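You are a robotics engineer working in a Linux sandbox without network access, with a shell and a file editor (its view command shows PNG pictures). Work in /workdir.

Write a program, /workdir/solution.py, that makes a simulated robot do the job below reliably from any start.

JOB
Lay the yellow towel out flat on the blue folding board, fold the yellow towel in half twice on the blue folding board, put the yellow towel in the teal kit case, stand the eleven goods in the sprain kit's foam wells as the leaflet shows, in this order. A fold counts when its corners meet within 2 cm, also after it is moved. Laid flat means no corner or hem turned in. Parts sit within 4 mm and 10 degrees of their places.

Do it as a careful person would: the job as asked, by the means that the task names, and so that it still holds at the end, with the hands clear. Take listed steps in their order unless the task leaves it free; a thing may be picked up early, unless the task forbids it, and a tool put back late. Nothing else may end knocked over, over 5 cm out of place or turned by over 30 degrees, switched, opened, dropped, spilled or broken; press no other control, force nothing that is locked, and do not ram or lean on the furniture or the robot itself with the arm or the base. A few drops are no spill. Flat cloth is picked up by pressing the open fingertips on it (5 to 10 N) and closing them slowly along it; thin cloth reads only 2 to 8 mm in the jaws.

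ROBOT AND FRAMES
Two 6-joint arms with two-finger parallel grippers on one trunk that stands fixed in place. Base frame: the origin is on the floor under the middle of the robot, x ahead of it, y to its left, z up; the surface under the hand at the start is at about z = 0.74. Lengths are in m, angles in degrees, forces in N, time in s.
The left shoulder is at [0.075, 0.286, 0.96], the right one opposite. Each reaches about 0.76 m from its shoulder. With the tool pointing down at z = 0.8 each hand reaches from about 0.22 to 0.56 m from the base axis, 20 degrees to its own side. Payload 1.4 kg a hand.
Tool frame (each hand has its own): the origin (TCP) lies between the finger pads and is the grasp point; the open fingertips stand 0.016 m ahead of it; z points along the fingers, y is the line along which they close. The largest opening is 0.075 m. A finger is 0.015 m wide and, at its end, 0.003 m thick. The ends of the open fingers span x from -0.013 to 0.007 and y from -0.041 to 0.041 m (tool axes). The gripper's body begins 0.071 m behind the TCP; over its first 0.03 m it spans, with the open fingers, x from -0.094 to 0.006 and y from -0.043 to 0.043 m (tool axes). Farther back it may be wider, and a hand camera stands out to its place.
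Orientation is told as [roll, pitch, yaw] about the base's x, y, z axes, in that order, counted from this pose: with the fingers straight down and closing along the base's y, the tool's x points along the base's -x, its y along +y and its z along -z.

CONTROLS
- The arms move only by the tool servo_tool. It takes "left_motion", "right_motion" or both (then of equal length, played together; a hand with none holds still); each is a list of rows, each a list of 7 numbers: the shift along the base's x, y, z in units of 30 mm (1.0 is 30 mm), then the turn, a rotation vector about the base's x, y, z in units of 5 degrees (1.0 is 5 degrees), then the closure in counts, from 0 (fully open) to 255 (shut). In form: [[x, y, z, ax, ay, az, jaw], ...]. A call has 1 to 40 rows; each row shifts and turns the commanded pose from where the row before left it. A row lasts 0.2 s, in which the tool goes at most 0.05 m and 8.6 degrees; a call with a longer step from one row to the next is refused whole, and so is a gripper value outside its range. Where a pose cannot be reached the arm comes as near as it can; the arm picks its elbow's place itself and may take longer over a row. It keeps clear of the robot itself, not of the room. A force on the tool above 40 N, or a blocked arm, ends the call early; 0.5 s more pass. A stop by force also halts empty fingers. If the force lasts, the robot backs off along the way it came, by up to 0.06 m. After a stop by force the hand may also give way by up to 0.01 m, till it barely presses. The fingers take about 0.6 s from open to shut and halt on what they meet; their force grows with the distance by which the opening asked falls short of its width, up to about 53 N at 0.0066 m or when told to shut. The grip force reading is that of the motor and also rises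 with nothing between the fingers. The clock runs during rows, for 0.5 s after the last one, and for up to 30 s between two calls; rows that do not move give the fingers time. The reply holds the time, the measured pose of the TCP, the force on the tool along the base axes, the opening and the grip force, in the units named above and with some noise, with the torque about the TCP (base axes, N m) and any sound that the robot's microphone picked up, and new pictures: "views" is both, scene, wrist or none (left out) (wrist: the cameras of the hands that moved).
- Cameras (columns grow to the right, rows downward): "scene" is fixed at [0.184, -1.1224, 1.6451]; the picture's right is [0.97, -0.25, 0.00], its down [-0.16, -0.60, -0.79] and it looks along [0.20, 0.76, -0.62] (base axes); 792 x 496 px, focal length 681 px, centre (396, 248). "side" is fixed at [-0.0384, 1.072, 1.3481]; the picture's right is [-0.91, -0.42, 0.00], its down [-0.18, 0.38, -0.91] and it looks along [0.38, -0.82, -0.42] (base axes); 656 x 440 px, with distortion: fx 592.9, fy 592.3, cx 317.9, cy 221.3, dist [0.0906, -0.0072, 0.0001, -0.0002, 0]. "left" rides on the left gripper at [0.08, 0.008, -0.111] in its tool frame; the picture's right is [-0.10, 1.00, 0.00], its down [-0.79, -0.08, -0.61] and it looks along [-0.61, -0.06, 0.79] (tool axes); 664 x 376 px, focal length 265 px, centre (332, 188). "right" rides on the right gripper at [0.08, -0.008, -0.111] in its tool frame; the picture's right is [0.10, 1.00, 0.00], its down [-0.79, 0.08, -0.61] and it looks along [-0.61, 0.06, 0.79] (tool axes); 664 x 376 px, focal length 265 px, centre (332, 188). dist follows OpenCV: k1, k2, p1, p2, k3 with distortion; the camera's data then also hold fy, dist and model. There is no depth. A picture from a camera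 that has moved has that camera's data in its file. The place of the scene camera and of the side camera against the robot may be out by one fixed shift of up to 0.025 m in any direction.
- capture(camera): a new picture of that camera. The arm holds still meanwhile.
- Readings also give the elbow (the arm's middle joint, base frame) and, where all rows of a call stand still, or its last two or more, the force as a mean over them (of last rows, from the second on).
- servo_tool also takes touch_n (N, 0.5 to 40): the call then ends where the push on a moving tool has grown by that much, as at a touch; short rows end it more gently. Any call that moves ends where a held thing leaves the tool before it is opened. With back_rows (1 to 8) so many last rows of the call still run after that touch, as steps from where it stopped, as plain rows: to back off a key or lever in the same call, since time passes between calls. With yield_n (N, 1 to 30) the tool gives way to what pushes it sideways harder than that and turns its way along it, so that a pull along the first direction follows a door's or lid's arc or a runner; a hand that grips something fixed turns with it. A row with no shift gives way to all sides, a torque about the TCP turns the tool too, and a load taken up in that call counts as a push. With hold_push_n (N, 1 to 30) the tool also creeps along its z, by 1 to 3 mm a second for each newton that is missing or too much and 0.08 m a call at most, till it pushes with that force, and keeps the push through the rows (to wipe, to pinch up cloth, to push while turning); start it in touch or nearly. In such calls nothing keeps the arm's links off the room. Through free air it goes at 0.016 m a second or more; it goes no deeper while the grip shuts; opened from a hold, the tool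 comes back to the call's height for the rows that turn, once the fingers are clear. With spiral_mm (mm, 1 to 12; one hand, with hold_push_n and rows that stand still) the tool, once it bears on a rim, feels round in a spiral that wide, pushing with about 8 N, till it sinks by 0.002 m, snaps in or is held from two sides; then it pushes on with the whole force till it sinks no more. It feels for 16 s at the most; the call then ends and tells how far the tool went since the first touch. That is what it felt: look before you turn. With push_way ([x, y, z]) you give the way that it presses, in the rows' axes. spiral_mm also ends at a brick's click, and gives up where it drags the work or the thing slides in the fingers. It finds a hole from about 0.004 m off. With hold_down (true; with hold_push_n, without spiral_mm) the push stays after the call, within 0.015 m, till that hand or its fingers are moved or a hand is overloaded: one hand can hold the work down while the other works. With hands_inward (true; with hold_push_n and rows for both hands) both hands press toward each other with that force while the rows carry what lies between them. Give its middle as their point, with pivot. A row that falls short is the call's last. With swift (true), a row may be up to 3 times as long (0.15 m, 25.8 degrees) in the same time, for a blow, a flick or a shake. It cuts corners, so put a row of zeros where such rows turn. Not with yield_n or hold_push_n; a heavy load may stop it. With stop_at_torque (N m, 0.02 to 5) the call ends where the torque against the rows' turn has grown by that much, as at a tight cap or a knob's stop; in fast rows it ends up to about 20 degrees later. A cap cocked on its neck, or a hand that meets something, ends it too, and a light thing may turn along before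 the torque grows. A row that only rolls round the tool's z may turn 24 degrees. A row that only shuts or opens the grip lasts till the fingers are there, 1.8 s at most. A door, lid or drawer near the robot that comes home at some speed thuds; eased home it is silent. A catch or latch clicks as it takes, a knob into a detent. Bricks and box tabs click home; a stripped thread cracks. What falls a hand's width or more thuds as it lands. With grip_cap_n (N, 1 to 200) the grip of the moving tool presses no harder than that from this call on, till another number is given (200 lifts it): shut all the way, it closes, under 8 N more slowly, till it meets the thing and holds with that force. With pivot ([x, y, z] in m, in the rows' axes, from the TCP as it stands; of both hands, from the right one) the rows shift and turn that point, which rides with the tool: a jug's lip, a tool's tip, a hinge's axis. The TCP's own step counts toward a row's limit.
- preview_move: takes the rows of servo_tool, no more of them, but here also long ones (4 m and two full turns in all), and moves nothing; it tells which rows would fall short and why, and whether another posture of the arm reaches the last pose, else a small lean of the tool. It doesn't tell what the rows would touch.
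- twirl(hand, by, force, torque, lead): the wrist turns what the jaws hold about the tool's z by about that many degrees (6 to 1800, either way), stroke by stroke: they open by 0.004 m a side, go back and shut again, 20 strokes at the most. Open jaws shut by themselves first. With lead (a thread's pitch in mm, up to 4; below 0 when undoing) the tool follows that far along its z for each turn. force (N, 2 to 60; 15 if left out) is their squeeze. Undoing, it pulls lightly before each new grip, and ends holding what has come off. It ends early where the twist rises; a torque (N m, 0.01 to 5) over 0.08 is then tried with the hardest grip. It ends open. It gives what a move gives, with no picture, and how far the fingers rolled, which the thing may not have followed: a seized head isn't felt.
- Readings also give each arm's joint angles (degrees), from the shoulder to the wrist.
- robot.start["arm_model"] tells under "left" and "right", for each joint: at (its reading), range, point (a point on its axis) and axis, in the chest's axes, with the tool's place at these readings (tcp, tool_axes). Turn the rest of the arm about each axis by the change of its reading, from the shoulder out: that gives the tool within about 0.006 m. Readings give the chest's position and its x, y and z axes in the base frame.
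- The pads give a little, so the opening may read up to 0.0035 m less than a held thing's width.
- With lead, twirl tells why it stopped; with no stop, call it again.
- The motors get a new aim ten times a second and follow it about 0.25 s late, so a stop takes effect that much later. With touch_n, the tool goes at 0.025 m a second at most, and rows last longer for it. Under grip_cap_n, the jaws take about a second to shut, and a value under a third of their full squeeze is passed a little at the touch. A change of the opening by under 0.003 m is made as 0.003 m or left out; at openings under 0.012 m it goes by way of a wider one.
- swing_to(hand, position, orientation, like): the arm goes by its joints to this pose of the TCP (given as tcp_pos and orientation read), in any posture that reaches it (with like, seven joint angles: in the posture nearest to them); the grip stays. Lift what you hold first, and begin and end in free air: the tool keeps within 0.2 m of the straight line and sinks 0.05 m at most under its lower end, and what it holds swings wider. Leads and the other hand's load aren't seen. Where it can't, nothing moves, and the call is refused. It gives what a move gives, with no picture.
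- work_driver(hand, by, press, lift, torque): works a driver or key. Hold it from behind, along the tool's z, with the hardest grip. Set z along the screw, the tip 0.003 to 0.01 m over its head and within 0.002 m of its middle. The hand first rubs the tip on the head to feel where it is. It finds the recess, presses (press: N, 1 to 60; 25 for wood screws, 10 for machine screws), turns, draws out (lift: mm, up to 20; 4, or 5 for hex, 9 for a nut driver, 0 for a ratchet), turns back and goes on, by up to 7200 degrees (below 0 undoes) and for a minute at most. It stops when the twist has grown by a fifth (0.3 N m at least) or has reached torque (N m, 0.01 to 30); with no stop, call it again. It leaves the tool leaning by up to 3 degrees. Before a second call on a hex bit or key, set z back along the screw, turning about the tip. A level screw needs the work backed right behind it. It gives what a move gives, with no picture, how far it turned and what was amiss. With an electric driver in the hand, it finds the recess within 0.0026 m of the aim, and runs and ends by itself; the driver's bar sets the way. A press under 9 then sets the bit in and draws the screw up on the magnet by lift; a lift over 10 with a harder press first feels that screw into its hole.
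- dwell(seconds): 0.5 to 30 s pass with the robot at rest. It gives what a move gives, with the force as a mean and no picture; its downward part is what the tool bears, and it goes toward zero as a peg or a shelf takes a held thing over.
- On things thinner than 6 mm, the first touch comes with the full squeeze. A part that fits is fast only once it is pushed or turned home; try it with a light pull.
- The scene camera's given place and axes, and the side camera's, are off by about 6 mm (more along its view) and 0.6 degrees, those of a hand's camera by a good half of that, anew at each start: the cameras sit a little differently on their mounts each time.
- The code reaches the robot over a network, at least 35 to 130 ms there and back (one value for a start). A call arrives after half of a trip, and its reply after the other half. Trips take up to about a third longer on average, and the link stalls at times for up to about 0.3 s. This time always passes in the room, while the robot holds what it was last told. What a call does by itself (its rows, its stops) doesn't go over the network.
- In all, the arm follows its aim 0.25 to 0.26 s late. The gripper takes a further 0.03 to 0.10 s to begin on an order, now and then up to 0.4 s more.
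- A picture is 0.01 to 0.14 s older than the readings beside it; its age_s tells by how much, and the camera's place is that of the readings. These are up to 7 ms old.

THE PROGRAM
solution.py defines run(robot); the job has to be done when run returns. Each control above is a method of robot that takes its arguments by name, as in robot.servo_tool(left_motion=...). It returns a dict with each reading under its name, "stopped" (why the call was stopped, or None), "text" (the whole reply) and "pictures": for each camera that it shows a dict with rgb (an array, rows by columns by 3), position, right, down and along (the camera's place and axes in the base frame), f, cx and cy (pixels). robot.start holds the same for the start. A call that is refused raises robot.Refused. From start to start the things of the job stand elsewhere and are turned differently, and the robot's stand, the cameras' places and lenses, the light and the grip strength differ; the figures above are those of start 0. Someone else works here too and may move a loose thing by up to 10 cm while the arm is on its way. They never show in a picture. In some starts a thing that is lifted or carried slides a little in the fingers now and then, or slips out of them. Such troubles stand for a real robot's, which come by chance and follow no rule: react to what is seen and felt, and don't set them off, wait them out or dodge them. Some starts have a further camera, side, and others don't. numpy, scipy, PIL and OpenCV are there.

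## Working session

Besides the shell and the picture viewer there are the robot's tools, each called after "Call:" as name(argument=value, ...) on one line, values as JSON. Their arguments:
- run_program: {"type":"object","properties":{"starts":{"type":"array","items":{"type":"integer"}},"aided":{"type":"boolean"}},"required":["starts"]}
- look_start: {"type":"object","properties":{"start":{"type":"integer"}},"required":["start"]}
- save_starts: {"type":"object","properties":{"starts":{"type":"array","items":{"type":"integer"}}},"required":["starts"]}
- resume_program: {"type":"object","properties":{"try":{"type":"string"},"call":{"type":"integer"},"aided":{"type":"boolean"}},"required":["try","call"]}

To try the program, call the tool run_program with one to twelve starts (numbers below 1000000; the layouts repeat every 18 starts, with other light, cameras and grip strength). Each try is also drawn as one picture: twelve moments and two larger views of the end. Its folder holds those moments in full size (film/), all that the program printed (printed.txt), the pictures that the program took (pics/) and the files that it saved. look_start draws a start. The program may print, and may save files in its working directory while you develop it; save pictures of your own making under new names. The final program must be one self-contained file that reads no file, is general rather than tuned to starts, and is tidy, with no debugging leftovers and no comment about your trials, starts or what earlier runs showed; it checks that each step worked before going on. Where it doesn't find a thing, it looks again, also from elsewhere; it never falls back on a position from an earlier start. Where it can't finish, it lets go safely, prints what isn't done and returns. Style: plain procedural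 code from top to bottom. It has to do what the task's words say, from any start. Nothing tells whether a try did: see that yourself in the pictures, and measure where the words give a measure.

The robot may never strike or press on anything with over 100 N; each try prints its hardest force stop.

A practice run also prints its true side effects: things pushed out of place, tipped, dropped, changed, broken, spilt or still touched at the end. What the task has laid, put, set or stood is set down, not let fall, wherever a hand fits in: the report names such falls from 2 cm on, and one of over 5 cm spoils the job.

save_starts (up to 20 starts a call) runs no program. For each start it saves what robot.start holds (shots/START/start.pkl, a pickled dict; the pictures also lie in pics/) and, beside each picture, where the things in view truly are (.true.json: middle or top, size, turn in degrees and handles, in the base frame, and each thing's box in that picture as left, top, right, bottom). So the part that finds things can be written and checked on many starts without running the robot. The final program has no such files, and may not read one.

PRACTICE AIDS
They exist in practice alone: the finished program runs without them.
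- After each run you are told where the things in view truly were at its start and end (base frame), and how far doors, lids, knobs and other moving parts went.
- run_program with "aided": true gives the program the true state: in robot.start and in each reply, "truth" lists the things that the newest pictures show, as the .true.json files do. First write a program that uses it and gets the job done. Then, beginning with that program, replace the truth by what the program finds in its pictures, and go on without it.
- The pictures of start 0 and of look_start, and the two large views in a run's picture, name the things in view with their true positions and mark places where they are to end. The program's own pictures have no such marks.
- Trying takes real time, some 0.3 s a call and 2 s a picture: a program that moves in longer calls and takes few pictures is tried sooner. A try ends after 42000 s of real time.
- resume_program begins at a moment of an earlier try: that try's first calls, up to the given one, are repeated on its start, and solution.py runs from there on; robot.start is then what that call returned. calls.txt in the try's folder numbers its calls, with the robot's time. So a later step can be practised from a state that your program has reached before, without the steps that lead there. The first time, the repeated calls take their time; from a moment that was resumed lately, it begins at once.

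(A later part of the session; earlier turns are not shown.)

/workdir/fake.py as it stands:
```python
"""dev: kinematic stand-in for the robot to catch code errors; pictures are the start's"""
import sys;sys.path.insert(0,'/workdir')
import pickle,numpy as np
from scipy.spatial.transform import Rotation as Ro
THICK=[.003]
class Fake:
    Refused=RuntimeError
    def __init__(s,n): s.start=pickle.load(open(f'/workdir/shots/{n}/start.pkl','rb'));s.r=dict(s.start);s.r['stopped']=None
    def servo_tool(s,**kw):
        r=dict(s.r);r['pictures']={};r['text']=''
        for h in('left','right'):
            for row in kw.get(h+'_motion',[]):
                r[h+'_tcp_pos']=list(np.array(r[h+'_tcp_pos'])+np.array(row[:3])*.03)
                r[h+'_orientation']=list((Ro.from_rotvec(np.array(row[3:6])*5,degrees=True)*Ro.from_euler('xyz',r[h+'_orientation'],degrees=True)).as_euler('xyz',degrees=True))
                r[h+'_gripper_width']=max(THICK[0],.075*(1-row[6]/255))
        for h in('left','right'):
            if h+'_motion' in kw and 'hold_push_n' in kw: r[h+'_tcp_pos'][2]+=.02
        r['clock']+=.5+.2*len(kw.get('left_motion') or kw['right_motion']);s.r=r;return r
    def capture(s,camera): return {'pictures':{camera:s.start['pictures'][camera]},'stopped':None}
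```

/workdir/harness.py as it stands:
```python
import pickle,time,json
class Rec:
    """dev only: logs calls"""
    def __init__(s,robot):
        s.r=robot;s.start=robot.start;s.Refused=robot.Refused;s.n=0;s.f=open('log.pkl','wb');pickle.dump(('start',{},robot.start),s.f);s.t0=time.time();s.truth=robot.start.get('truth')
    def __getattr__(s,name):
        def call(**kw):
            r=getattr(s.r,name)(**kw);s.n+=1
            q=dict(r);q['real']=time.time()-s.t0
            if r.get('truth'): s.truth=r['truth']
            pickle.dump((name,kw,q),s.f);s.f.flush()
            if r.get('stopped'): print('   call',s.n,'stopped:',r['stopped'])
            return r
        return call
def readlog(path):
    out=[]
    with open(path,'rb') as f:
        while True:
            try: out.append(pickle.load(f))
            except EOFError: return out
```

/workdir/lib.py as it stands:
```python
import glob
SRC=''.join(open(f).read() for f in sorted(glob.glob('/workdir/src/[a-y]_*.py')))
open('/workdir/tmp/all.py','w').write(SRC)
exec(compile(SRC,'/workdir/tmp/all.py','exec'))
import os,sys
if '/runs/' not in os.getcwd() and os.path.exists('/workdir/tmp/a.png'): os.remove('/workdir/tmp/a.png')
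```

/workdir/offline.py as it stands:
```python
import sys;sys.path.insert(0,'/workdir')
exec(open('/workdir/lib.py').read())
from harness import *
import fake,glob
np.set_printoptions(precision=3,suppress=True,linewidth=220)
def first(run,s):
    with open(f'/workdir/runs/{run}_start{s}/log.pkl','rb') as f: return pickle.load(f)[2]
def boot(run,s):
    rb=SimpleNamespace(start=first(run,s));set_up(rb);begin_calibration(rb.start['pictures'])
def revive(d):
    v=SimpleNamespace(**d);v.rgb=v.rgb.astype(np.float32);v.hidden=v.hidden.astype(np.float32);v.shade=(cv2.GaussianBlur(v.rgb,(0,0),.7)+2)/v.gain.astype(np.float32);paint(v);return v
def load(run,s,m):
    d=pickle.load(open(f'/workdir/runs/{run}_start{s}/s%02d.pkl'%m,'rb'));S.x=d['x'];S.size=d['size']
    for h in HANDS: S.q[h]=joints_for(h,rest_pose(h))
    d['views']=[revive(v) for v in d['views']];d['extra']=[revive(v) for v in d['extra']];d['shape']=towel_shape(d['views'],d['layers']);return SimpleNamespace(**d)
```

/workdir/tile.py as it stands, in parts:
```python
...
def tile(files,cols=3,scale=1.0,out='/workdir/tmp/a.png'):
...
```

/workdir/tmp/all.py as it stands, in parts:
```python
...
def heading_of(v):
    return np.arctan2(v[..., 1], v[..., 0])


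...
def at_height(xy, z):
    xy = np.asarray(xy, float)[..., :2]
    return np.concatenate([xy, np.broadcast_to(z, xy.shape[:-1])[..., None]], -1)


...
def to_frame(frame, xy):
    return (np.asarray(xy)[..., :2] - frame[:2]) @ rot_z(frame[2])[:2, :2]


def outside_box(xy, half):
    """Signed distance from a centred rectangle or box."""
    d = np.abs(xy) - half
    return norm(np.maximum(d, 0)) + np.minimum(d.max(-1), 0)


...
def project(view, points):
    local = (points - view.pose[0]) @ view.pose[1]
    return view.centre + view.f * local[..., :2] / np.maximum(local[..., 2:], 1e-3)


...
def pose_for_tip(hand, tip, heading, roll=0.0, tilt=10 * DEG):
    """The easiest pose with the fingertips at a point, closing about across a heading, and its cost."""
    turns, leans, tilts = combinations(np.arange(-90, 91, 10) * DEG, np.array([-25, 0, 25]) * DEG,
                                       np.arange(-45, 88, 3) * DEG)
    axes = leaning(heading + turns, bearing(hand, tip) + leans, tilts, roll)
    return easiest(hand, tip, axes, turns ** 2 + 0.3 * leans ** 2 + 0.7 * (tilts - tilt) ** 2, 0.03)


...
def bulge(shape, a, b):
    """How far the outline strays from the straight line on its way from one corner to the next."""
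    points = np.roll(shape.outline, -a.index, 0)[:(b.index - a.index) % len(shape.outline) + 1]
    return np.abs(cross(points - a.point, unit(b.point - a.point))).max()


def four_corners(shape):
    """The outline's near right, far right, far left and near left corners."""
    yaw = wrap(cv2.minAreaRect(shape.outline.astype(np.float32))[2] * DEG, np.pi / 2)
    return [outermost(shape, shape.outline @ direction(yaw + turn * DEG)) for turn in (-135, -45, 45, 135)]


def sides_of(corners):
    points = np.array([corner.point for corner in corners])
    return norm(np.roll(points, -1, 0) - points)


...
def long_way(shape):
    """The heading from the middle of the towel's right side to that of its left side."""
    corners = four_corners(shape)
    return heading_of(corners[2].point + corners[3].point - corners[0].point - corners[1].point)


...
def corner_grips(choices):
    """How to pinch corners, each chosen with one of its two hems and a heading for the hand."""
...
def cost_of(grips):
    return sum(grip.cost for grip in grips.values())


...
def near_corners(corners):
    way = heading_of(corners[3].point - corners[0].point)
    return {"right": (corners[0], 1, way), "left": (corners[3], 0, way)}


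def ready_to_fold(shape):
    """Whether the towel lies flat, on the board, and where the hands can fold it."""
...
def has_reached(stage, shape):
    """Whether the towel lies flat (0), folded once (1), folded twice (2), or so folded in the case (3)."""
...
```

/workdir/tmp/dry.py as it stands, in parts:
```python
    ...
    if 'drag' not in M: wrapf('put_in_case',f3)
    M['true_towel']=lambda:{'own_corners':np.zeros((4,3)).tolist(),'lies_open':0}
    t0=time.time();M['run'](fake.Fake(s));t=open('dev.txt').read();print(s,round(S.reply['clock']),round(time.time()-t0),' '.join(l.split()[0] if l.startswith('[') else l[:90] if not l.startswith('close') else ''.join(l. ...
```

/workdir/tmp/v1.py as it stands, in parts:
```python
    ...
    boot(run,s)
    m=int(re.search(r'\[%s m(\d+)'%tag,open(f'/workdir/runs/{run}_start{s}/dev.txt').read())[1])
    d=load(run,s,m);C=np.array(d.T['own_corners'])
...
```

```bash
cd /workdir; python3 tmp/p2.py runs/026; echo; python3 tmp/fg.py 026 2
```

```text
12 r goal(4,1) pinch(-5,-3) up(0,0) look(4,4) down(-3,1) err(9,3) rel(-5,1) TOP(8,4,2) | l goal(1,1) pinch(-3,2) up(2,-1) look(1,2) down(0,2) err(1,-1) rel(-11,1) TOP(3,3,5)
14 r goal(5,-2) pinch(0,-1) up(0,0) look(1,17) down(2,1) err(-1,-2) rel(-5,0) TOP(19,18,14) | l goal(-2,3) pinch(-6,6) up(0,0) look(0,1) down(4,-4) err(-3,4) rel(-7,5) TOP(0,7,18)
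15 r goal(-2,3) pinch(-5,-4) up(0,0) look(4,24) down(3,3) err(1,4) rel(-6,0) TOP(16,16,14) | l goal(-3,9) pinch(0,1) up(1,0) look(-3,6) down(-1,1) err(-2,6) rel(-3,1) TOP(-2,12,19)
15 r goal(5,1) pinch(-2,-1) up(0,0) look(11,13) down(-4,5) err(14,-3) rel(-3,-3) TOP(11,6,15) | l goal(6,5) pinch(-7,2) up(0,0) look(4,3) down(4,0) err(0,3) rel(3,0) TOP(6,4,15)
16 r goal(2,3) pinch(-7,-2) up(0,-1) look(8,29) down(0,1) err(6,6) rel(0,0) TOP(23,9,12) | l goal(3,3) pinch(-4,2) up(1,0) look(1,2) down(1,-1) err(1,3) rel(0,0) TOP(6,4,19)
17 r goal(3,1) pinch(-1,-1) up(0,0) lookNone down(2,1) err(2,1) rel(-1,1) TOP(17,8,13) | l goal(2,3) pinch(-4,2) up(1,0) look(2,2) down(1,0) err(2,1) rel(-8,2) TOP(12,5,5)
19 r goal(4,0) pinch(-9,-4) up(0,0) look(4,2) down(3,6) err(1,-2) rel(-7,-4) TOP(17,6,7) | l goal(3,0) pinch(-5,0) up(1,0) look(3,-1) down(5,0) err(-1,-1) rel(0,0) TOP(3,3,15)
23 r goal(0,1) pinch(-4,-4) up(0,0) look(-2,3) down(-1,0) err(1,5) rel(0,0) TOP(7,16,2) | l goal(-4,1) pinch(0,0) up(0,0) look(-1,0) down(2,-1) err(-4,1) rel(-1,0) TOP(-8,10,8)
23 r goal(-1,1) pinch(-7,-5) up(0,0) look(-1,1) down(-4,0) err(6,7) rel(1,1) TOP(9,16,-1) | l goal(-2,3) pinch(0,2) up(1,0) look(-3,0) down(7,0) err(-10,1) rel(0,0) TOP(-4,8,15)
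24 r goal(-3,0) pinch(-5,-8) up(0,0) look(-3,18) down(5,9) err(-7,-1) rel(-7,-8) TOP(8,15,17) | l goal(-1,3) pinch(-9,10) up(0,-1) look(1,1) down(2,0) err(-1,1) rel(0,0) TOP(-2,10,19)
24 r goal(5,0) pinch(-3,-1) up(0,0) look(6,26) down(-2,-1) err(9,2) rel(-1,2) TOP(17,9,8) | l goal(5,4) pinch(-3,1) up(1,-1) look(4,5) down(-1,-2) err(5,6) rel(3,4) TOP(7,8,6)
27 r goal(7,1) pinch(-7,-5) up(0,0) look(9,12) down(-1,1) err(11,5) rel(0,-1) TOP(13,13,10) | l goal(8,3) pinch(-3,-1) up(2,-1) look(6,1) down(-7,0) err(14,2) rel(7,1) TOP(4,6,7)
28 r goal(3,-1) pinch(-1,-2) up(0,0) look(3,23) down(0,4) err(3,-3) rel(-1,-4) TOP(12,10,6) | l goal(-1,0) pinch(0,2) up(0,0) look(1,2) down(4,1) err(-4,0) rel(-1,0) TOP(-2,10,12)
29 r goal(0,5) pinch(-5,-3) up(0,0) look(2,19) down(2,4) err(0,5) rel(-8,-3) TOP(14,11,14) | l goal(0,5) pinch(-4,4) up(0,0) look(-3,3) down(4,-2) err(-5,4) rel(0,1) TOP(0,5,16)
31 r goal(-2,2) pinch(-2,-3) up(0,0) look(1,14) down(1,0) err(0,5) rel(-5,-1) TOP(13,13,12) | l goal(-3,0) pinch(0,0) up(1,0) look(-1,2) down(10,-1) err(-12,3) rel(-6,2) TOP(-1,6,15)

12 spot(-55,49) goal-L0(-3,-1) tip-L0(-55,-54) held['(-10,-76,26)', '(-1,-64,33)'] after (0,0,3) (2,3,8) (-6,-5,22) (-2,8,23) moved (9,-11) held l 7.4 d[48 51]
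14 spot(-56,37) goal-L0(5,13) tip-L0(-46,-31) held['(8,-17,43)', '(-15,-41,23)'] after (0,0,3) (0,10,13) (1,14,19) (-16,6,29) moved (3,-19) held l 6.8 d[31 56]
15 spot(-49,50) goal-L0(9,12) tip-L0(-41,-40) held['(-1,-60,35)', '(-9,-57,24)'] after (0,0,3) (10,4,10) (12,22,19) (-5,10,22) moved (-6,-22) held l 7.2 d[36 46]
16 spot(-48,52) goal-L0(15,10) tip-L0(-47,-24) held['(6,-46,35)', '(-23,-50,25)'] after (0,0,3) (10,5,7) (15,28,12) (-7,21,18) moved (-9,-18) held l 7.7 d[35 55]
17 spot(-56,41) goal-L0(10,6) tip-L0(-39,-45) held['(6,-61,37)', '(-17,-55,21)'] after (0,0,3) (13,5,3) (-2,29,12) (-21,9,36) moved (-8,-11) held l 6.5 d[27 46]
19 spot(-55,53) goal-L0(6,4) tip-L0(-51,-47) held['(2,-65,29)', '(-17,-69,26)'] after (0,0,3) (5,4,10) (8,18,20) (-8,7,21) moved (-3,-14) held l 7.5 d[41 55]
23 spot(-47,54) goal-L0(0,10) tip-L0(-59,-32) held['(1,-32,43)', '(-23,-56,26)'] after (0,0,3) (-1,8,11) (0,9,21) (-5,4,25) moved (1,-14) held l 6.4 d[36 52]
24 spot(-56,47) goal-L0(7,3) tip-L0(-47,-52) held['(5,-62,32)', '(-10,-69,26)'] after (0,0,5) (8,7,11) (-4,13,18) (-13,-2,22) moved (0,-18) held l 7.7 d[43 53]
27 spot(-53,52) goal-L0(8,3) tip-L0(-48,-48) held['(-3,-62,32)', '(-19,-69,26)'] after (0,0,4) (6,6,9) (-6,15,19) (-12,-1,27) moved (-2,-14) held l 7.7 d[39 48]
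28 spot(-53,51) goal-L0(0,16) tip-L0(-52,-37) held['(-2,-47,43)', '(-19,-65,30)'] after (0,0,3) (0,9,8) (0,21,18) (-12,12,21) moved (3,-22) held l 7.8 d[41 54]
29 spot(-54,53) goal-L0(3,9) tip-L0(-53,-44) held['(1,-36,50)', '(-23,-68,25)'] after (0,0,3) (2,7,16) (3,7,22) (-7,-4,26) moved (-1,-15) held l 6.1 d[42 63]
31 spot(-56,48) goal-L0(2,12) tip-L0(-54,-43) held['(1,-35,41)', '(-22,-70,26)'] after (0,0,3) (0,7,14) (0,5,19) (-13,6,27) moved (5,-28) held l 7.0 d[42 53]
```

```bash
cd /workdir; cat > tmp/q1.py <<'E'
import sys,re,glob,numpy as np
run=sys.argv[1]
f=lambda v:'(%s)'%','.join('%d'%x for x in np.round(v))
for d in sorted(glob.glob(f'/workdir/runs/{run}_start*'),key=lambda s:int(s.split('start')[-1])):
    L=[l.strip() for l in open(d+'/dev.txt')];s=d.split('start')[-1]
    get=lambda l:np.array(eval(re.search(r'\[\[.*\]\]',l)[0]))
    i4=[i for i,l in enumerate(L) if l.startswith('[L4') and '[[' in l]
    if not i4: continue
    i4=i4[-1];i2=[i for i,l in enumerate(L[:i4]) if l.startswith('[L2')][-1];ib=[i for i,l in enumerate(L) if l.startswith('[bay')]
    A,B=get(L[i2]),get(L[i4])
    o=np.argsort(A[:,1]);r=o[:2][np.argsort(A[o[:2],2])];l=o[2:][np.argsort(A[o[2:],2])]
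    order=[l[0],l[1],r[1],r[0]]
    out=f'{s:>3} F1 left{f(A[l[1]]-A[l[0]])} right{f(A[r[1]]-A[r[0]])} | F2 '+' '.join(f(B[k]-np.r_[B[l[0],:2],0]) for k in order[1:])
    if ib: C=get(L[ib[-1]]);out+=' | bay '+' '.join(f(C[k]-np.r_[C[l[0],:2],0]) for k in order[1:])
    print(out)
E
python3 tmp/q1.py 026
```

```text
 12 F1 left(3,3,5) right(8,4,2) | F2 (2,3,8) (-2,8,23) (-6,-5,22) | bay (4,2,6) (-1,7,20) (-4,-7,19)
 14 F1 left(0,7,18) right(19,18,14) | F2 (0,10,13) (1,14,19) (-16,6,29) | bay (-5,-9,11) (-5,-10,17) (-21,-15,25)
 15 F1 left(6,4,15) right(11,6,15) | F2 (10,4,10) (12,22,19) (-5,10,22) | bay (12,3,6) (15,20,12) (5,6,18)
 16 F1 left(6,4,19) right(23,9,12) | F2 (10,5,7) (15,28,12) (-7,21,18) | bay (9,2,5) (13,23,10) (-2,10,18)
 17 F1 left(12,5,5) right(17,8,13) | F2 (13,5,3) (-2,29,12) (-21,9,36) | bay (16,-1,1) (5,24,10) (-13,10,18)
 19 F1 left(3,3,15) right(17,6,7) | F2 (5,4,10) (8,18,20) (-8,7,21) | bay (5,2,7) (6,19,16) (-2,5,18)
 23 F1 left(-4,8,15) right(-9,-16,1) | F2 (-1,8,11) (-5,4,25) (0,9,21) | bay (-1,3,10) (3,-8,21) (2,2,20)
 24 F1 left(7,8,6) right(17,9,8) | F2 (8,7,11) (-4,13,18) (-13,-2,22) | bay (11,0,7) (0,7,13) (-4,-8,19)
 27 F1 left(4,6,7) right(13,13,10) | F2 (6,6,9) (-6,15,19) (-12,-1,27) | bay (10,-1,6) (-1,6,15) (-4,-9,24)
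 28 F1 left(-2,10,12) right(12,10,6) | F2 (0,9,8) (0,21,18) (-12,12,21) | bay (-5,-5,7) (-2,10,15) (-7,-1,18)
 29 F1 left(0,5,16) right(14,11,14) | F2 (2,7,16) (3,7,22) (-7,-4,26) | bay (5,-4,12) (7,-4,18) (2,-13,23)
 31 F1 left(-1,6,15) right(13,13,12) | F2 (0,7,14) (0,5,19) (-13,6,27) | bay (0,-4,10) (-1,-3,16) (-12,-4,25)
```

```bash
cd /workdir; python3 tmp/v1.py 026 L4 extra 12 14 15 16 17 19 23 24 27 28 29 31
```

```text
(no output)
```

View /workdir/tmp/a.png

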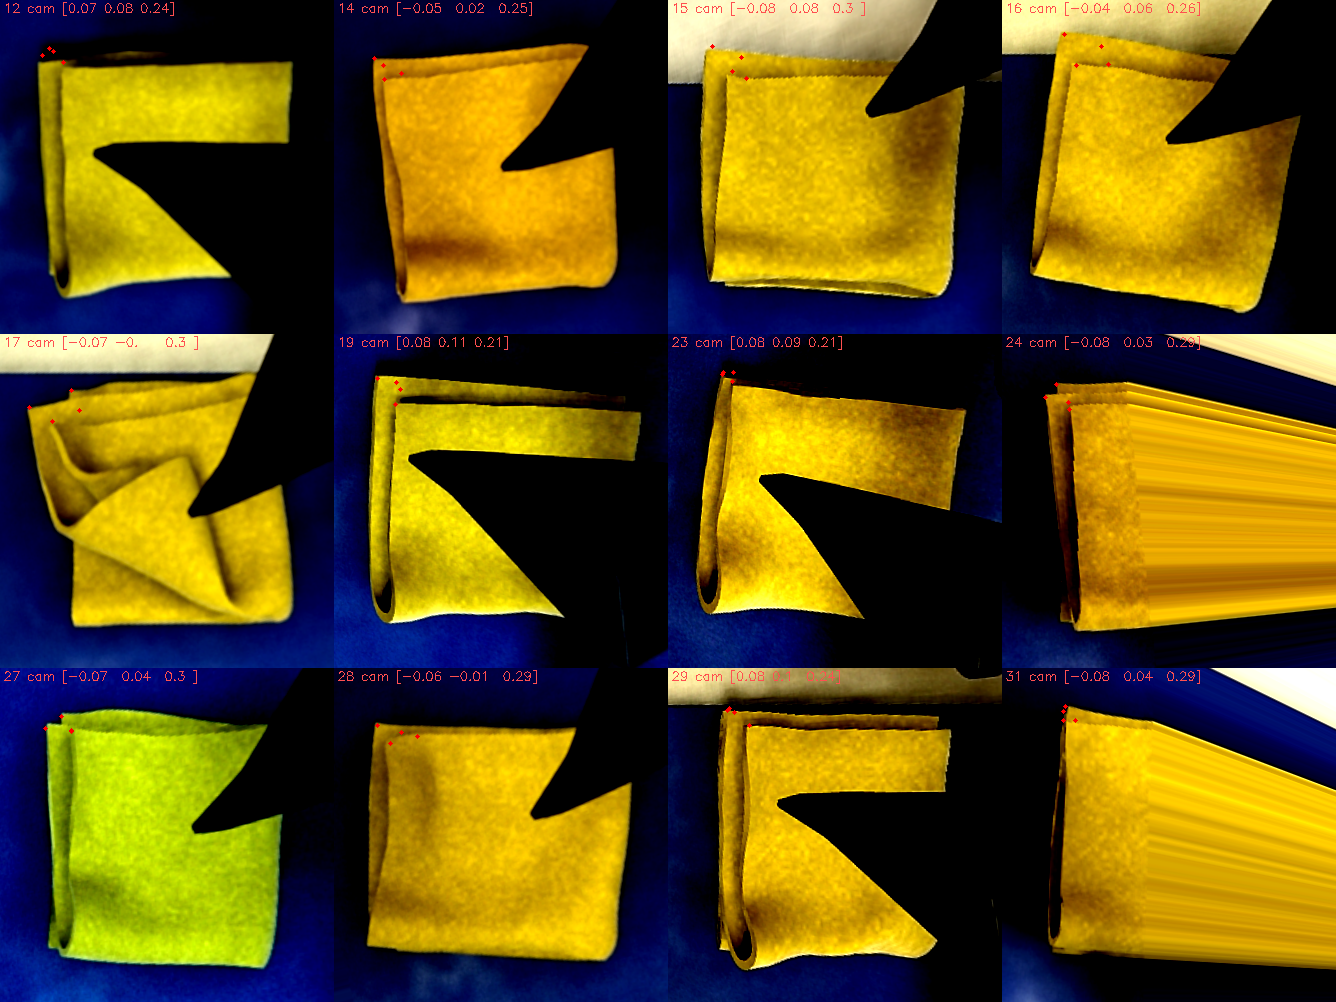

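```bash
cd /workdir; cat > tmp/v3.py <<'E'
import sys;sys.path.insert(0,'/workdir')
from offline import *
import re
run=sys.argv[1];tag=sys.argv[2];cam=int(sys.argv[3]);starts=[int(s) for s in sys.argv[4:]]
tiles=[]
for s in starts:
    txt=open(f'/workdir/runs/{run}_start{s}/dev.txt').read()
    m=int(re.findall(r'\[%s m(\d+)'%tag,txt)[-1])
    d=pickle.load(open(f'/workdir/runs/{run}_start{s}/e%02d.pkl'%m,'rb'));v=SimpleNamespace(**d['views'][cam]);C=np.array(d['T']['own_corners'])
    if cam==0:
        u=project(v,C.mean(0)+[-.06,-.03,0]).astype(int);im=v.rgb[max(u[1]-50,0):u[1]+50,u[0]-55:u[0]+56];im=cv2.resize(im,(333,300),interpolation=cv2.INTER_CUBIC)
    else: im=cv2.resize(v.rgb,(443,251))
    im=im.copy();cv2.putText(im,'%d'%s,(3,12),0,.5,(255,80,80));tiles.append(im)
n=4 if cam==0 else 3
while len(tiles)%n: tiles.append(np.zeros_like(tiles[0]))
cv2.imwrite('/workdir/tmp/a.png',np.vstack([np.hstack(tiles[i:i+n]) for i in range(0,len(tiles),n)])[...,::-1])
E
python3 tmp/v3.py 026 L2 1 12 14 15 16 17 19 23 24 27 28 29 31
```

```text
(no output)
```

View /workdir/tmp/a.png

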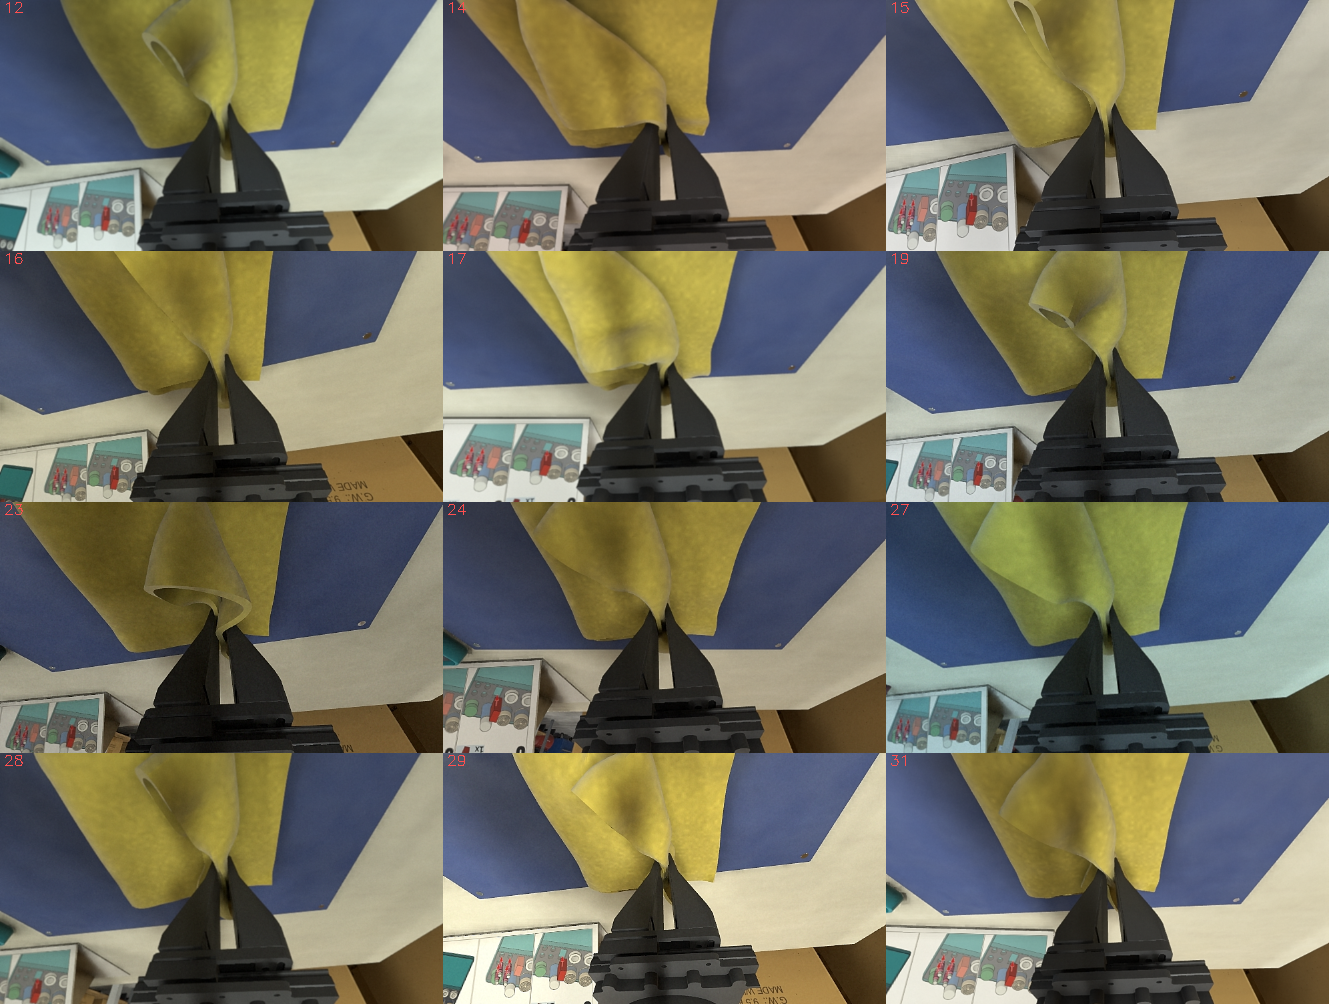

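```bash
cd /workdir; cat > tmp/q2.py <<'E'
import sys,re,glob,numpy as np
run=sys.argv[1]
f=lambda v:'(%s)'%','.join('%d'%x for x in np.round(v))
R=lambda a:np.array([[np.cos(a),-np.sin(a)],[np.sin(a),np.cos(a)]])
rows=[]
for d in sorted(glob.glob(f'/workdir/runs/{run}_start*'),key=lambda s:int(s.split('start')[-1])):
    L=[l.strip() for l in open(d+'/dev.txt') if not l.startswith('DEVERR')];s=d.split('start')[-1]
    get=lambda l:np.array(eval(re.search(r'\[\[.*\]\]',l)[0]),float)
    for i in [k for k,l in enumerate(L) if l.startswith('flip 2') and L[k+1].startswith('end')]:
        (h,c,sp,goal),=eval(L[i][7:].replace('array',''))
        j=max(k for k in range(i) if L[k].startswith('before'));B=get(L[j]);A=get([l for l in L[j:i] if l.startswith('after')][0])
        e,ct=L[i+1][4:].split(')] ');(_,tip,g2),=eval(e.replace('array','')+')]');E=np.array(eval(ct));tip=np.array(tip)
        mid=eval(L[i+2][4:]) if L[i+2].startswith('mid') else None
        nx=[x for x in L[i:] if x.startswith('[L')]
        if not nx or '[[' not in nx[0]: continue
        C=get(nx[0])
        o=np.argsort(B[:,1]);r=o[:2][np.argsort(-B[o[:2],1])];l=o[2:][np.argsort(B[o[2:],2])];l0,l1,l2,l3=l[0],l[1],r[0],r[1]
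        way=np.arctan2(*(np.array(g2)-c)[::-1]);W=R(way-np.pi/2)  # frame: x far, y onward
        loc=lambda v:np.asarray(v)[:2]@W
        spot=np.array(c)+sp
        pre=lambda k:loc(B[k,:2]-spot)*[1,-1]
        post=lambda k:loc(C[k,:2]-tip[:2])
        aim=loc(g2-tip[:2])-loc(-np.array(sp))*[1,-1]
        M=np.array(mid[0][2]) if mid else E
        env=lambda X:np.maximum(loc(X[l0]),loc(X[l1]))
        row=dict(est=loc(c)-[max(loc(B[l2])[0],loc(B[l3])[0]),loc(B[l3])[1]],d3=post(l3)-pre(l3),d2=post(l2)-pre(l2),tiperr=-aim,pinch=loc(A[l0]-B[l0]),up=loc(M[l0]-A[l0]),look=(loc(mid[0][1])-env(M)) if mid and mid[0][1] else np.zeros(2),down=loc(E[l0]-M[l0]),goalerr=loc(g2)-env(E),rel=loc(C[l0]-E[l0]))
        rows.append(np.concatenate(list(row.values())))
        print(f'{s:>2} way{np.degrees(way)-90:.0f} sp{f(loc(sp))}',*[k+f(v) for k,v in row.items()],'L3',f(loc(C[l3]-C[l0])),'L2',f(loc(C[l2]-C[l0])),[x for x in L[j:i] if x.startswith('close')][-1][8:])
rows=np.array(rows)
print(*[f'{k}{f(rows.mean(0)[2*i:2*i+2])}±{f(rows.std(0)[2*i:2*i+2])}' for i,k in enumerate(row)])
E
python3 tmp/q2.py 026; python3 tmp/q2.py 024
```

```text
12 way1 sp(-54,50) est(4,3) d3(9,-6) d2(5,11) tiperr(1,-2) pinch(4,-11) up(0,0) look(-2,2) down(4,6) goalerr(-6,-4) rel(1,-1) L3 (-6,-5) L2 (-2,8) 7.8 t9 s-14,0 z3
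14 way3 sp(-54,40) est(1,10) d3(0,-15) d2(-3,9) tiperr(0,-1) pinch(4,-8) up(0,0) look(5,12) down(-1,6) goalerr(5,5) rel(1,0) L3 (-16,7) L2 (2,14) 7.6 t21 s-8,-4 z2
15 way-2 sp(-51,48) est(7,8) d3(3,-7) d2(9,12) tiperr(2,-5) pinch(2,-9) up(0,0) look(4,6) down(2,-2) goalerr(0,8) rel(1,-2) L3 (-5,10) L2 (11,22) 7.5 t14 s-12,-2 z3
16 way-10 sp(-56,43) est(0,11) d3(-3,-3) d2(-4,21) tiperr(1,-1) pinch(3,-9) up(0,0) look(9,8) down(0,0) goalerr(5,7) rel(0,0) L3 (-10,20) L2 (10,30) 8.0 t14 s-15,0 z3
17 way4 sp(-53,44) est(6,8) d3(-8,1) d2(-6,26) tiperr(1,-3) pinch(4,-7) up(0,0) look(-2,1) down(1,1) goalerr(-4,1) rel(0,0) L3 (-20,10) L2 (0,29) 6.8 t16 s-8,-3 z4
19 way-2 sp(-57,51) est(0,3) d3(1,1) d2(-1,20) tiperr(2,-3) pinch(2,-10) up(0,0) look(4,1) down(1,0) goalerr(3,1) rel(0,-1) L3 (-8,7) L2 (7,18) 7.5 t14 s-13,0 z2
23 way-8 sp(-54,47) est(-2,1) d3(0,-5) d2(-2,17) tiperr(1,-2) pinch(1,-9) up(0,0) look(-1,3) down(0,1) goalerr(-1,3) rel(0,0) L3 (-5,3) L2 (-1,9) 7.0 t16 s-10,-2 z5
24 way3 sp(-54,49) est(2,3) d3(2,-6) d2(-5,17) tiperr(-3,-3) pinch(3,-12) up(1,0) look(1,1) down(1,5) goalerr(-1,-4) rel(1,-2) L3 (-13,-1) L2 (-3,13) 8.0 t21 s-15,-1 z2
27 way-1 sp(-54,51) est(4,2) d3(-1,-7) d2(-8,22) tiperr(-1,-1) pinch(4,-11) up(0,0) look(8,-1) down(5,3) goalerr(2,-3) rel(1,-2) L3 (-12,-1) L2 (-6,15) 8.0 t18 s-12,-2 z3
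28 way0 sp(-53,51) est(2,4) d3(2,-9) d2(2,10) tiperr(1,-2) pinch(2,-8) up(0,0) look(1,3) down(0,-2) goalerr(0,6) rel(1,-3) L3 (-12,12) L2 (0,21) 8.2 t9 s-11,0 z3
29 way-2 sp(-56,51) est(0,4) d3(3,-14) d2(-1,9) tiperr(1,-4) pinch(1,-7) up(0,0) look(4,5) down(1,3) goalerr(3,3) rel(0,0) L3 (-7,-4) L2 (3,7) 9.4 t9 s-13,2 z0
31 way1 sp(-55,49) est(4,6) d3(7,-14) d2(7,-2) tiperr(-2,-5) pinch(3,-8) up(0,-1) look(3,4) down(1,-2) goalerr(2,7) rel(3,-7) L3 (-13,6) L2 (0,5) 7.6 t23 s-10,-2 z3
est(2,5)±(3,3) d3(1,-7)±(4,5) d2(-1,14)±(5,7) tiperr(0,-3)±(2,1) pinch(3,-9)±(1,2) up(0,0)±(0,0) look(3,4)±(3,3) down(1,2)±(2,3) goalerr(1,3)±(3,4) rel(1,-2)±(1,2)Traceback (most recent call last):
  File "/workdir/tmp/q2.py", line 11, in <module>
    j=max(k for k in range(i) if L[k].startswith('before'));B=get(L[j]);A=get([l for l in L[j:i] if l.startswith('after')][0])
ValueError: max() iterable argument is empty
```

```bash
cd /workdir; for s in 12 14 15 16 17 19 23 24 27 28 29 31; do grep -A4 '^\[L4' runs/026_start$s/dev.txt | grep -E 'close' | tr '\n' ' '; grep -A6 '^\[L4' runs/026_start$s/dev.txt | grep held | tr '\n' ' '; grep '^\[L4' runs/026_start$s/dev.txt | sed 's/.*\] \[\[/[[/' | tr '\n' ' ' ; grep '^\[bay' runs/026_start$s/dev.txt | sed 's/.*\] \[\[/[[/' ; done; ls runs/026_start14; tail -c 2500 runs/026_start14/printed.txt | cut -c1-600
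```

```text
close l 12.9 t13 s-10,0 z6 held l 12.5 d[108 119] [[533, 366, 3], [527, 361, 22], [531, 374, 23], [535, 369, 8]] [0.138 0.152] [[417, -16, 1], [413, -23, 19], [416, -9, 20], [421, -14, 6]] [0.149 0.135]
close l 11.8 t13 s-8,-1 z6 held l 11.6 d[ 99 108] [[587, 389, 19], [570, 381, 29], [586, 375, 3], [586, 385, 13]] [0.146 0.138] [[468, 24, 17], [452, 19, 25], [473, 34, 1], [468, 25, 11]] [0.137 0.148]
close l 14.2 t13 s-6,0 z8 held l 13.9 d[103 104] [[538, 416, 22], [543, 406, 3], [553, 410, 10], [555, 428, 19]] [0.155 0.142] [[367, 27, 18], [362, 21, 1], [374, 24, 6], [377, 41, 12]] [0.14  0.152]
close l 12.9 t13 s-9,0 z9 held l 12.6 d[ 97 102] [[601, 363, 12], [579, 356, 18], [586, 335, 3], [596, 340, 7]] [0.15  0.149] [[392, -6, 10], [377, -19, 18], [379, -29, 1], [388, -27, 5]] [0.147 0.149]
close l 10.5 t13 s-8,-2 z9 held l 10.5 d[109 110] [[545, 453, 36], [564, 473, 12], [579, 449, 3], [566, 444, 3]] [0.148 0.148] [[387, 78, 18], [405, 92, 10], [416, 67, 1], [400, 68, 1]] [0.151 0.148]
close l 12.5 t13 s-7,0 z7 held l 12.0 d[107 110] [[546, 355, 3], [538, 362, 21], [554, 373, 20], [551, 359, 10]] [0.155 0.139] [[375, -48, 1], [373, -43, 18], [381, -29, 16], [380, -46, 7]] [0.138 0.15 ]
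close l 12.5 t13 s-13,0 z5 held l 12.2 d[114 118] [[561, 289, 3], [556, 293, 25], [561, 298, 21], [560, 297, 11]] [0.147 0.14 ] [[376, -49, 1], [379, -57, 21], [378, -47, 20], [375, -46, 10]] [0.143 0.136]
close l 12.2 t13 s-12,0 z4 held l 11.8 d[106 116] [[596, 396, 11], [588, 389, 5], [575, 387, 22], [584, 402, 18]] [0.155 0.145] [[497, 37, 7], [486, 37, 2], [482, 29, 19], [486, 44, 13]] [0.14  0.145]
close l 13.6 t13 s-7,0 z8 held l 13.6 d[ 99 110] [[578, 386, 27], [584, 402, 19], [596, 393, 9], [590, 387, 4]] [0.141 0.151] [[427, -24, 24], [430, -9, 15], [441, -16, 6], [431, -15, 1]] [0.131 0.148]
close l 11.3 t13 s-3,0 z9 held l 10.7 d[104 105] [[558, 455, 3], [546, 467, 21], [558, 476, 18], [558, 464, 8]] [0.158 0.143] [[458, 72, 1], [451, 71, 18], [456, 82, 15], [453, 67, 7]] [0.147 0.139]
close l 13.7 t13 s-9,-2 z7 held l 13.7 d[101 110] [[542, 395, 22], [532, 384, 26], [539, 388, 3], [541, 395, 16]] [0.138 0.148] [[328, 38, 18], [323, 29, 23], [321, 42, 1], [326, 38, 12]] [0.148 0.128]
close l 11.0 t13 s-9,0 z6 held l 10.6 d[112 118] [[589, 326, 19], [576, 327, 27], [589, 321, 3], [589, 328, 14]] [0.141 0.145] [[451, -33, 16], [440, -34, 25], [452, -30, 1], [452, -34, 10]] [0.154 0.137]
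calls.txt
dev.txt
e07.pkl
e08.pkl
film
film.png
g001.pkl
g002.pkl
g003.pkl
g004.pkl
g005.pkl
g006.pkl
g007.pkl
g008.pkl
g009.pkl
g010.pkl
g011.pkl
g012.pkl
g013.pkl
g014.pkl
g015.pkl
g016.pkl
g017.pkl
g018.pkl
g019.pkl
g020.pkl
g021.pkl
g022.pkl
g023.pkl
g024.pkl
g025.pkl
g026.pkl
g027.pkl
g028.pkl
g029.pkl
g030.pkl
g031.pkl
g032.pkl
g033.pkl
g034.pkl
g035.pkl
g036.pkl
g037.pkl
g038.pkl
g039.pkl
g040.pkl
g041.pkl
g042.pkl
g043.pkl
g044.pkl
g045.pkl
g046.pkl
g047.pkl
g048.pkl
g049.pkl
g050.pkl
g051.pkl
g052.pkl
g053.pkl
g054.pkl
g055.pkl
g056.pkl
g057.pkl
g058.pkl
g059.pkl
g060.pkl
g061.pkl
k07l1.pkl
k07r0.pkl
k08l0.pkl
log.pkl
m01.png
m02.png
m03.png
m04.png
m05.png
m06.png
m07.png
m08.png
m09.png
m10.png
pics
printed.txt
s01.pkl
s04.pkl
s07.pkl
s08.pkl
s09.pkl
s10.pkl
snap091.pkl
snap119.pkl
snap140.pkl
snap161.pkl
solution.py
   call 15 stopped: stopped in row 6 (left hand): the held thing left the tool; the commanded pose is now the measured one
```

```bash
cd /workdir; cat > tmp/q3.py <<'E'
import sys;sys.path.insert(0,'/workdir')
from offline import *
import re
run=sys.argv[1]
for s in [int(a) for a in sys.argv[2:]]:
    boot(run,s)
    for l in open(f'/workdir/runs/{run}_start{s}/dev.txt'):
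        m=re.match(r'\[(\w+) m(\d+) .* sp([\d.]+)/(\S+)',l)
        if not m: continue
        tag,k=m[1],int(m[2])
        if tag=='L1' and float(m[3])>.85:
            d=load(run,s,k);sh=d.shape;cs=four_corners(sh);pts=np.array([c.point for c in cs])
            missing=min((np.tile(o,2)-sides_of(cs) for o in (TOWEL_SIDES,TOWEL_SIDES[::-1])),key=norm)
            far_end=at_height(pts[1]+[-PINCHED,BESIDE],BOARD_Z+.014)
            C=np.array(d.T['own_corners'])
            print(s,k,m[3],m[4],'READY' if ready_to_fold(sh) else '-','clean',[int(c.clean) for c in cs],'miss',(missing*1000).round(),'bulge',[round(bulge(sh,cs[i-1],cs[i])*1000) for i in range(4)],'out %.0f'%(1000*outside_box(to_frame(S.x[BOARD],pts),BOARD_HALF).max()),'yaw %.0f'%(heading_of(pts[1]-pts[0])/DEG),'cost %.1f %.1f'%(cost_of(corner_grips(near_corners(cs))),pose_for_tip('right',far_end,np.pi/2)[1]),'z',((C[:,2]-BOARD_Z)*1000).round(),(pts[[0,1]]*1000).round().tolist(),S.x[BOARD][:2])
        if tag=='L2':
            d=load(run,s,k);sh=d.shape
            ext=np.ptp(to_frame(np.array([0,0,long_way(sh)-np.pi/2]),sh.outline),axis=0)
            print(s,k,'   L2',has_reached(1,sh),S.size,((ext-S.size/[2,1])*1000).round(),'fill %.2f'%(sh.spread*TOWEL_SIDES.prod()/ext.prod()),'out %.0f'%(1000*outside_box(to_frame(S.x[BOARD],sh.outline),BOARD_HALF).max()))
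E
python3 tmp/q3.py 026 12 14 15 16 17 19 23 24 27 28 29 31
```

```text
12 12 0.91 0.91 - clean [1, 1, 1, 1] miss [52.  5. -2.  2.] bulge [11, 27, 8, 5] out -24 yaw -0 cost 0.0 0.0 z [3. 3. 3. 3.] [[292.0, 67.0], [510.0, 66.0]] [0.403 0.25 ]
12 13 1.02 1.0 READY clean [1, 1, 1, 1] miss [-6.  7. -6.  0.] bulge [4, 2, 2, 3] out -27 yaw 2 cost 0.0 0.1 z [10. 12. 11.  9.] [[263.0, 68.0], [539.0, 77.0]] [0.403 0.25 ]
12 14    L2 True [0.27 0.3 ] [6. 1.] fill 0.97 out -30
14 7 1.00 0.99 READY clean [1, 1, 1, 1] miss [ 6. -4. 10. -9.] bulge [4, 6, 5, 3] out -8 yaw -1 cost 0.0 0.3 z [9. 3. 3. 3.] [[300.0, 102.0], [594.0, 100.0]] [0.454 0.299]
14 8    L2 True [0.3  0.27] [ 0. 20.] fill 0.92 out -9
15 7 1.00 0.98 READY clean [1, 1, 1, 1] miss [ 12.  -8.  13. -10.] bulge [6, 6, 7, 8] out 6 yaw 3 cost 0.0 0.2 z [3. 3. 3. 1.] [[261.0, 109.0], [549.0, 121.0]] [0.354 0.301]
15 8    L2 False [0.3  0.27] [ 3. 20.] fill 0.94 out 21
15 11 0.97 0.95 - clean [1, 0, 1, 1] miss [-8. 35. -3. -1.] bulge [6, 6, 24, 3] out 13 yaw 7 cost 0.0 0.3 z [ 9.  3.  3. 16.] [[280.0, 108.0], [556.0, 141.0]] [0.354 0.301]
15 12 0.92 0.91 - clean [1, 1, 1, 1] miss [ 23.   5.  18. -10.] bulge [3, 7, 5, 6] out -1 yaw 2 cost 0.0 0.2 z [11. 10.  3.  4.] [[291.0, 113.0], [538.0, 123.0]] [0.354 0.301]
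15 13 0.87 0.86 - clean [1, 1, 0, 1] miss [34. -6. 34.  0.] bulge [4, 4, 5, 12] out 3 yaw 1 cost 0.0 0.2 z [ 5.  3.  7. 10.] [[310.0, 116.0], [546.0, 120.0]] [0.354 0.301]
15 14 1.03 0.99 READY clean [1, 1, 1, 1] miss [ -7.   1. -11.  -3.] bulge [3, 2, 5, 8] out 2 yaw -1 cost 0.0 0.2 z [11. 10.  3.  3.] [[261.0, 126.0], [538.0, 123.0]] [0.354 0.301]
15 15    L2 True [0.27 0.3 ] [7. 3.] fill 0.96 out 7
16 4 1.01 1.0 - clean [1, 1, 1, 1] miss [  8.  -4.   5. -10.] bulge [3, 5, 4, 4] out 8 yaw 6 cost 0.0 0.3 z [4. 3. 3. 3.] [[299.0, 34.0], [589.0, 66.0]] [0.405 0.25 ]
16 5 0.91 0.89 - clean [1, 1, 1, 0] miss [ 6. 23. 12.  4.] bulge [8, 9, 5, 9] out -31 yaw 2 cost 0.0 0.2 z [16.  3.  3. 12.] [[274.0, 72.0], [538.0, 82.0]] [0.404 0.25 ]
16 6 0.96 0.95 - clean [1, 1, 1, 1] miss [-18.  28.  10.  14.] bulge [17, 3, 5, 7] out 7 yaw 6 cost 0.0 0.2 z [5. 6. 3. 8.] [[287.0, 34.0], [574.0, 63.0]] [0.405 0.25 ]
16 7 1.01 1.0 READY clean [1, 1, 1, 1] miss [ 2. -4.  5. -8.] bulge [4, 1, 3, 6] out -4 yaw -9 cost 0.0 0.1 z [3. 6. 5. 3.] [[247.0, 123.0], [541.0, 76.0]] [0.405 0.25 ]
16 8    L2 True [0.3  0.27] [ 4. 17.] fill 0.97 out 0
17 4 0.91 0.91 - clean [0, 1, 1, 1] miss [19. -1.  3. 44.] bulge [10, 13, 6, 7] out -4 yaw -11 cost 0.2 0.4 z [4. 4. 9. 4.] [[291.0, 200.0], [566.0, 145.0]] [0.403 0.35 ]
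17 5 0.99 0.97 - clean [0, 1, 1, 1] miss [ 9.  0.  4. 42.] bulge [6, 34, 7, 4] out -1 yaw -4 cost 0.2 0.5 z [6. 3. 6. 5.] [[300.0, 173.0], [590.0, 154.0]] [0.403 0.35 ]
17 6 1.01 0.99 - clean [1, 1, 1, 1] miss [  3.  -2.   5. -10.] bulge [4, 5, 4, 2] out 9 yaw 2 cost 0.0 0.4 z [3. 5. 3. 3.] [[276.0, 133.0], [573.0, 144.0]] [0.403 0.35 ]
17 7 1.01 1.0 READY clean [1, 1, 1, 1] miss [ 3. -6.  0. -9.] bulge [3, 3, 5, 5] out -18 yaw 1 cost 0.1 0.5 z [13.  3.  3.  7.] [[276.0, 167.0], [573.0, 173.0]] [0.403 0.35 ]
17 8    L2 True [0.3  0.27] [ 6. 14.] fill 0.94 out 2
19 4 0.99 0.98 - clean [1, 1, 1, 1] miss [ 0.  4. -4.  3.] bulge [8, 6, 6, 3] out 8 yaw 2 cost 0.0 0.2 z [3. 2. 4. 8.] [[320.0, 33.0], [590.0, 44.0]] [0.405 0.249]
19 5 1.02 1.0 READY clean [1, 1, 1, 1] miss [-8.  5. -6.  0.] bulge [4, 2, 4, 4] out -29 yaw 0 cost 0.0 0.1 z [ 8. 12.  4.  3.] [[262.0, 70.0], [540.0, 71.0]] [0.405 0.249]
19 6    L2 True [0.27 0.3 ] [4. 7.] fill 0.96 out -29
23 6 1.01 1.0 READY clean [1, 1, 1, 1] miss [ 8. -4.  7. -8.] bulge [5, 3, 4, 3] out -8 yaw 3 cost 0.0 0.1 z [ 3.  5.  5. 11.] [[292.0, -2.0], [584.0, 11.0]] [0.403 0.198]
23 7    L2 False [0.3  0.27] [-1. 26.] fill 0.92 out -1
23 17 1.00 0.99 READY clean [1, 1, 1, 1] miss [-5. 11.  4.  0.] bulge [4, 4, 4, 6] out -19 yaw -5 cost 0.0 0.0 z [3. 7. 7. 3.] [[252.0, 32.0], [526.0, 10.0]] [0.404 0.199]
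23 18    L2 True [0.27 0.3 ] [7. 4.] fill 0.92 out -16
24 4 0.97 0.96 READY clean [1, 1, 1, 1] miss [12. 12.  7. -7.] bulge [6, 3, 10, 3] out -0 yaw 5 cost 0.0 0.4 z [3. 3. 3. 3.] [[317.0, 93.0], [603.0, 120.0]] [0.454 0.3  ]
24 5    L2 False [0.3  0.27] [ 1. 22.] fill 0.92 out -2
24 9 1.01 0.99 - clean [1, 1, 1, 1] miss [ 4. -5. 16. -9.] bulge [4, 3, 7, 6] out 9 yaw 1 cost 0.0 0.3 z [3. 3. 2. 5.] [[257.0, 130.0], [553.0, 134.0]] [0.455 0.3  ]
24 10 1.02 1.0 READY clean [1, 1, 1, 1] miss [  3.  -6.   6. -12.] bulge [6, 3, 5, 4] out -20 yaw 2 cost 0.0 0.4 z [11. 10. 12.  6.] [[302.0, 113.0], [598.0, 124.0]] [0.455 0.3  ]
24 11    L2 True [0.3  0.27] [ 0. 16.] fill 0.94 out -25
27 4 0.86 0.86 - clean [1, 1, 1, 1] miss [49. 38.  7. -8.] bulge [15, 33, 22, 6] out -9 yaw 8 cost 0.0 0.3 z [ 3. 15.  3.  3.] [[337.0, 100.0], [586.0, 136.0]] [0.456 0.299]
27 5 0.97 0.97 - clean [1, 1, 1, 1] miss [-25.  28.  11.  14.] bulge [20, 3, 5, 7] out -24 yaw 0 cost 0.0 0.3 z [11.  4.  3. 12.] [[294.0, 115.0], [589.0, 117.0]] [0.456 0.299]
27 6 1.01 1.0 - clean [1, 1, 1, 1] miss [  2.   2.   8. -10.] bulge [5, 5, 5, 4] out 10 yaw -6 cost 0.0 0.2 z [-2.  7.  4.  3.] [[257.0, 162.0], [553.0, 130.0]] [0.456 0.299]
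27 7 1.02 1.0 READY clean [1, 1, 1, 1] miss [ 2. -6.  1. -9.] bulge [3, 3, 4, 4] out -22 yaw 0 cost 0.0 0.3 z [13.  3.  3. 12.] [[291.0, 123.0], [589.0, 125.0]] [0.456 0.299]
27 8    L2 True [0.3  0.27] [ 1. 14.] fill 0.94 out -27
28 14 1.00 0.99 READY clean [1, 1, 1, 1] miss [-1.  9.  1.  3.] bulge [6, 2, 4, 3] out -10 yaw -1 cost 0.1 0.4 z [ 3. 11.  3.  3.] [[277.0, 178.0], [548.0, 174.0]] [0.455 0.35 ]
28 15    L2 True [0.27 0.3 ] [3. 1.] fill 0.98 out -34
29 4 0.99 0.99 READY clean [1, 1, 1, 1] miss [ 5. -2. 10. -8.] bulge [4, 2, 4, 5] out -6 yaw -1 cost 0.0 0.2 z [3. 3. 3. 3.] [[235.0, 129.0], [530.0, 122.0]] [0.355 0.301]
29 5    L2 True [0.3  0.27] [ 1. 16.] fill 0.96 out -4
31 4 1.00 1.0 READY clean [1, 1, 1, 1] miss [ 11.  -0.  11. -11.] bulge [6, 4, 4, 4] out -11 yaw 3 cost 0.0 0.2 z [5. 3. 3. 3.] [[293.0, 52.0], [581.0, 68.0]] [0.454 0.249]
31 5    L2 True [0.3  0.27] [-1. 13.] fill 0.96 out -22
```

```bash
cd /workdir; cat > tmp/v4.py <<'E'
import sys;sys.path.insert(0,'/workdir')
from offline import *
import re
run=sys.argv[1];starts=[int(s) for s in sys.argv[2:]]
tiles=[]
for s in starts:
    txt=open(f'/workdir/runs/{run}_start{s}/dev.txt').read()
    m=int(re.findall(r'\[L2 m(\d+)',txt)[-1])-1
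    d=pickle.load(open(f'/workdir/runs/{run}_start{s}/e%02d.pkl'%m,'rb'));C=np.array(d['T']['own_corners'])
    for v in d['views'][1:]:
        v=SimpleNamespace(**v);im=v.rgb.copy()
        for p in C[np.argsort(-C[:,0])[:2]]: cv2.circle(im,tuple(project(v,p).astype(int).tolist()),3,(255,0,0),-1)
        im=cv2.resize(im,(333,189),interpolation=cv2.INTER_AREA);cv2.putText(im,'%d %s'%(s,v.camera),(3,12),0,.5,(255,80,80));tiles.append(im)
n=4
while len(tiles)%n: tiles.append(np.zeros_like(tiles[0]))
cv2.imwrite('/workdir/tmp/a.png',np.vstack([np.hstack(tiles[i:i+n]) for i in range(0,len(tiles),n)])[...,::-1])
E
python3 tmp/v4.py 026 12 14 15 16 17 19 23 24 27 28 29 31
```

```text
(no output)
```

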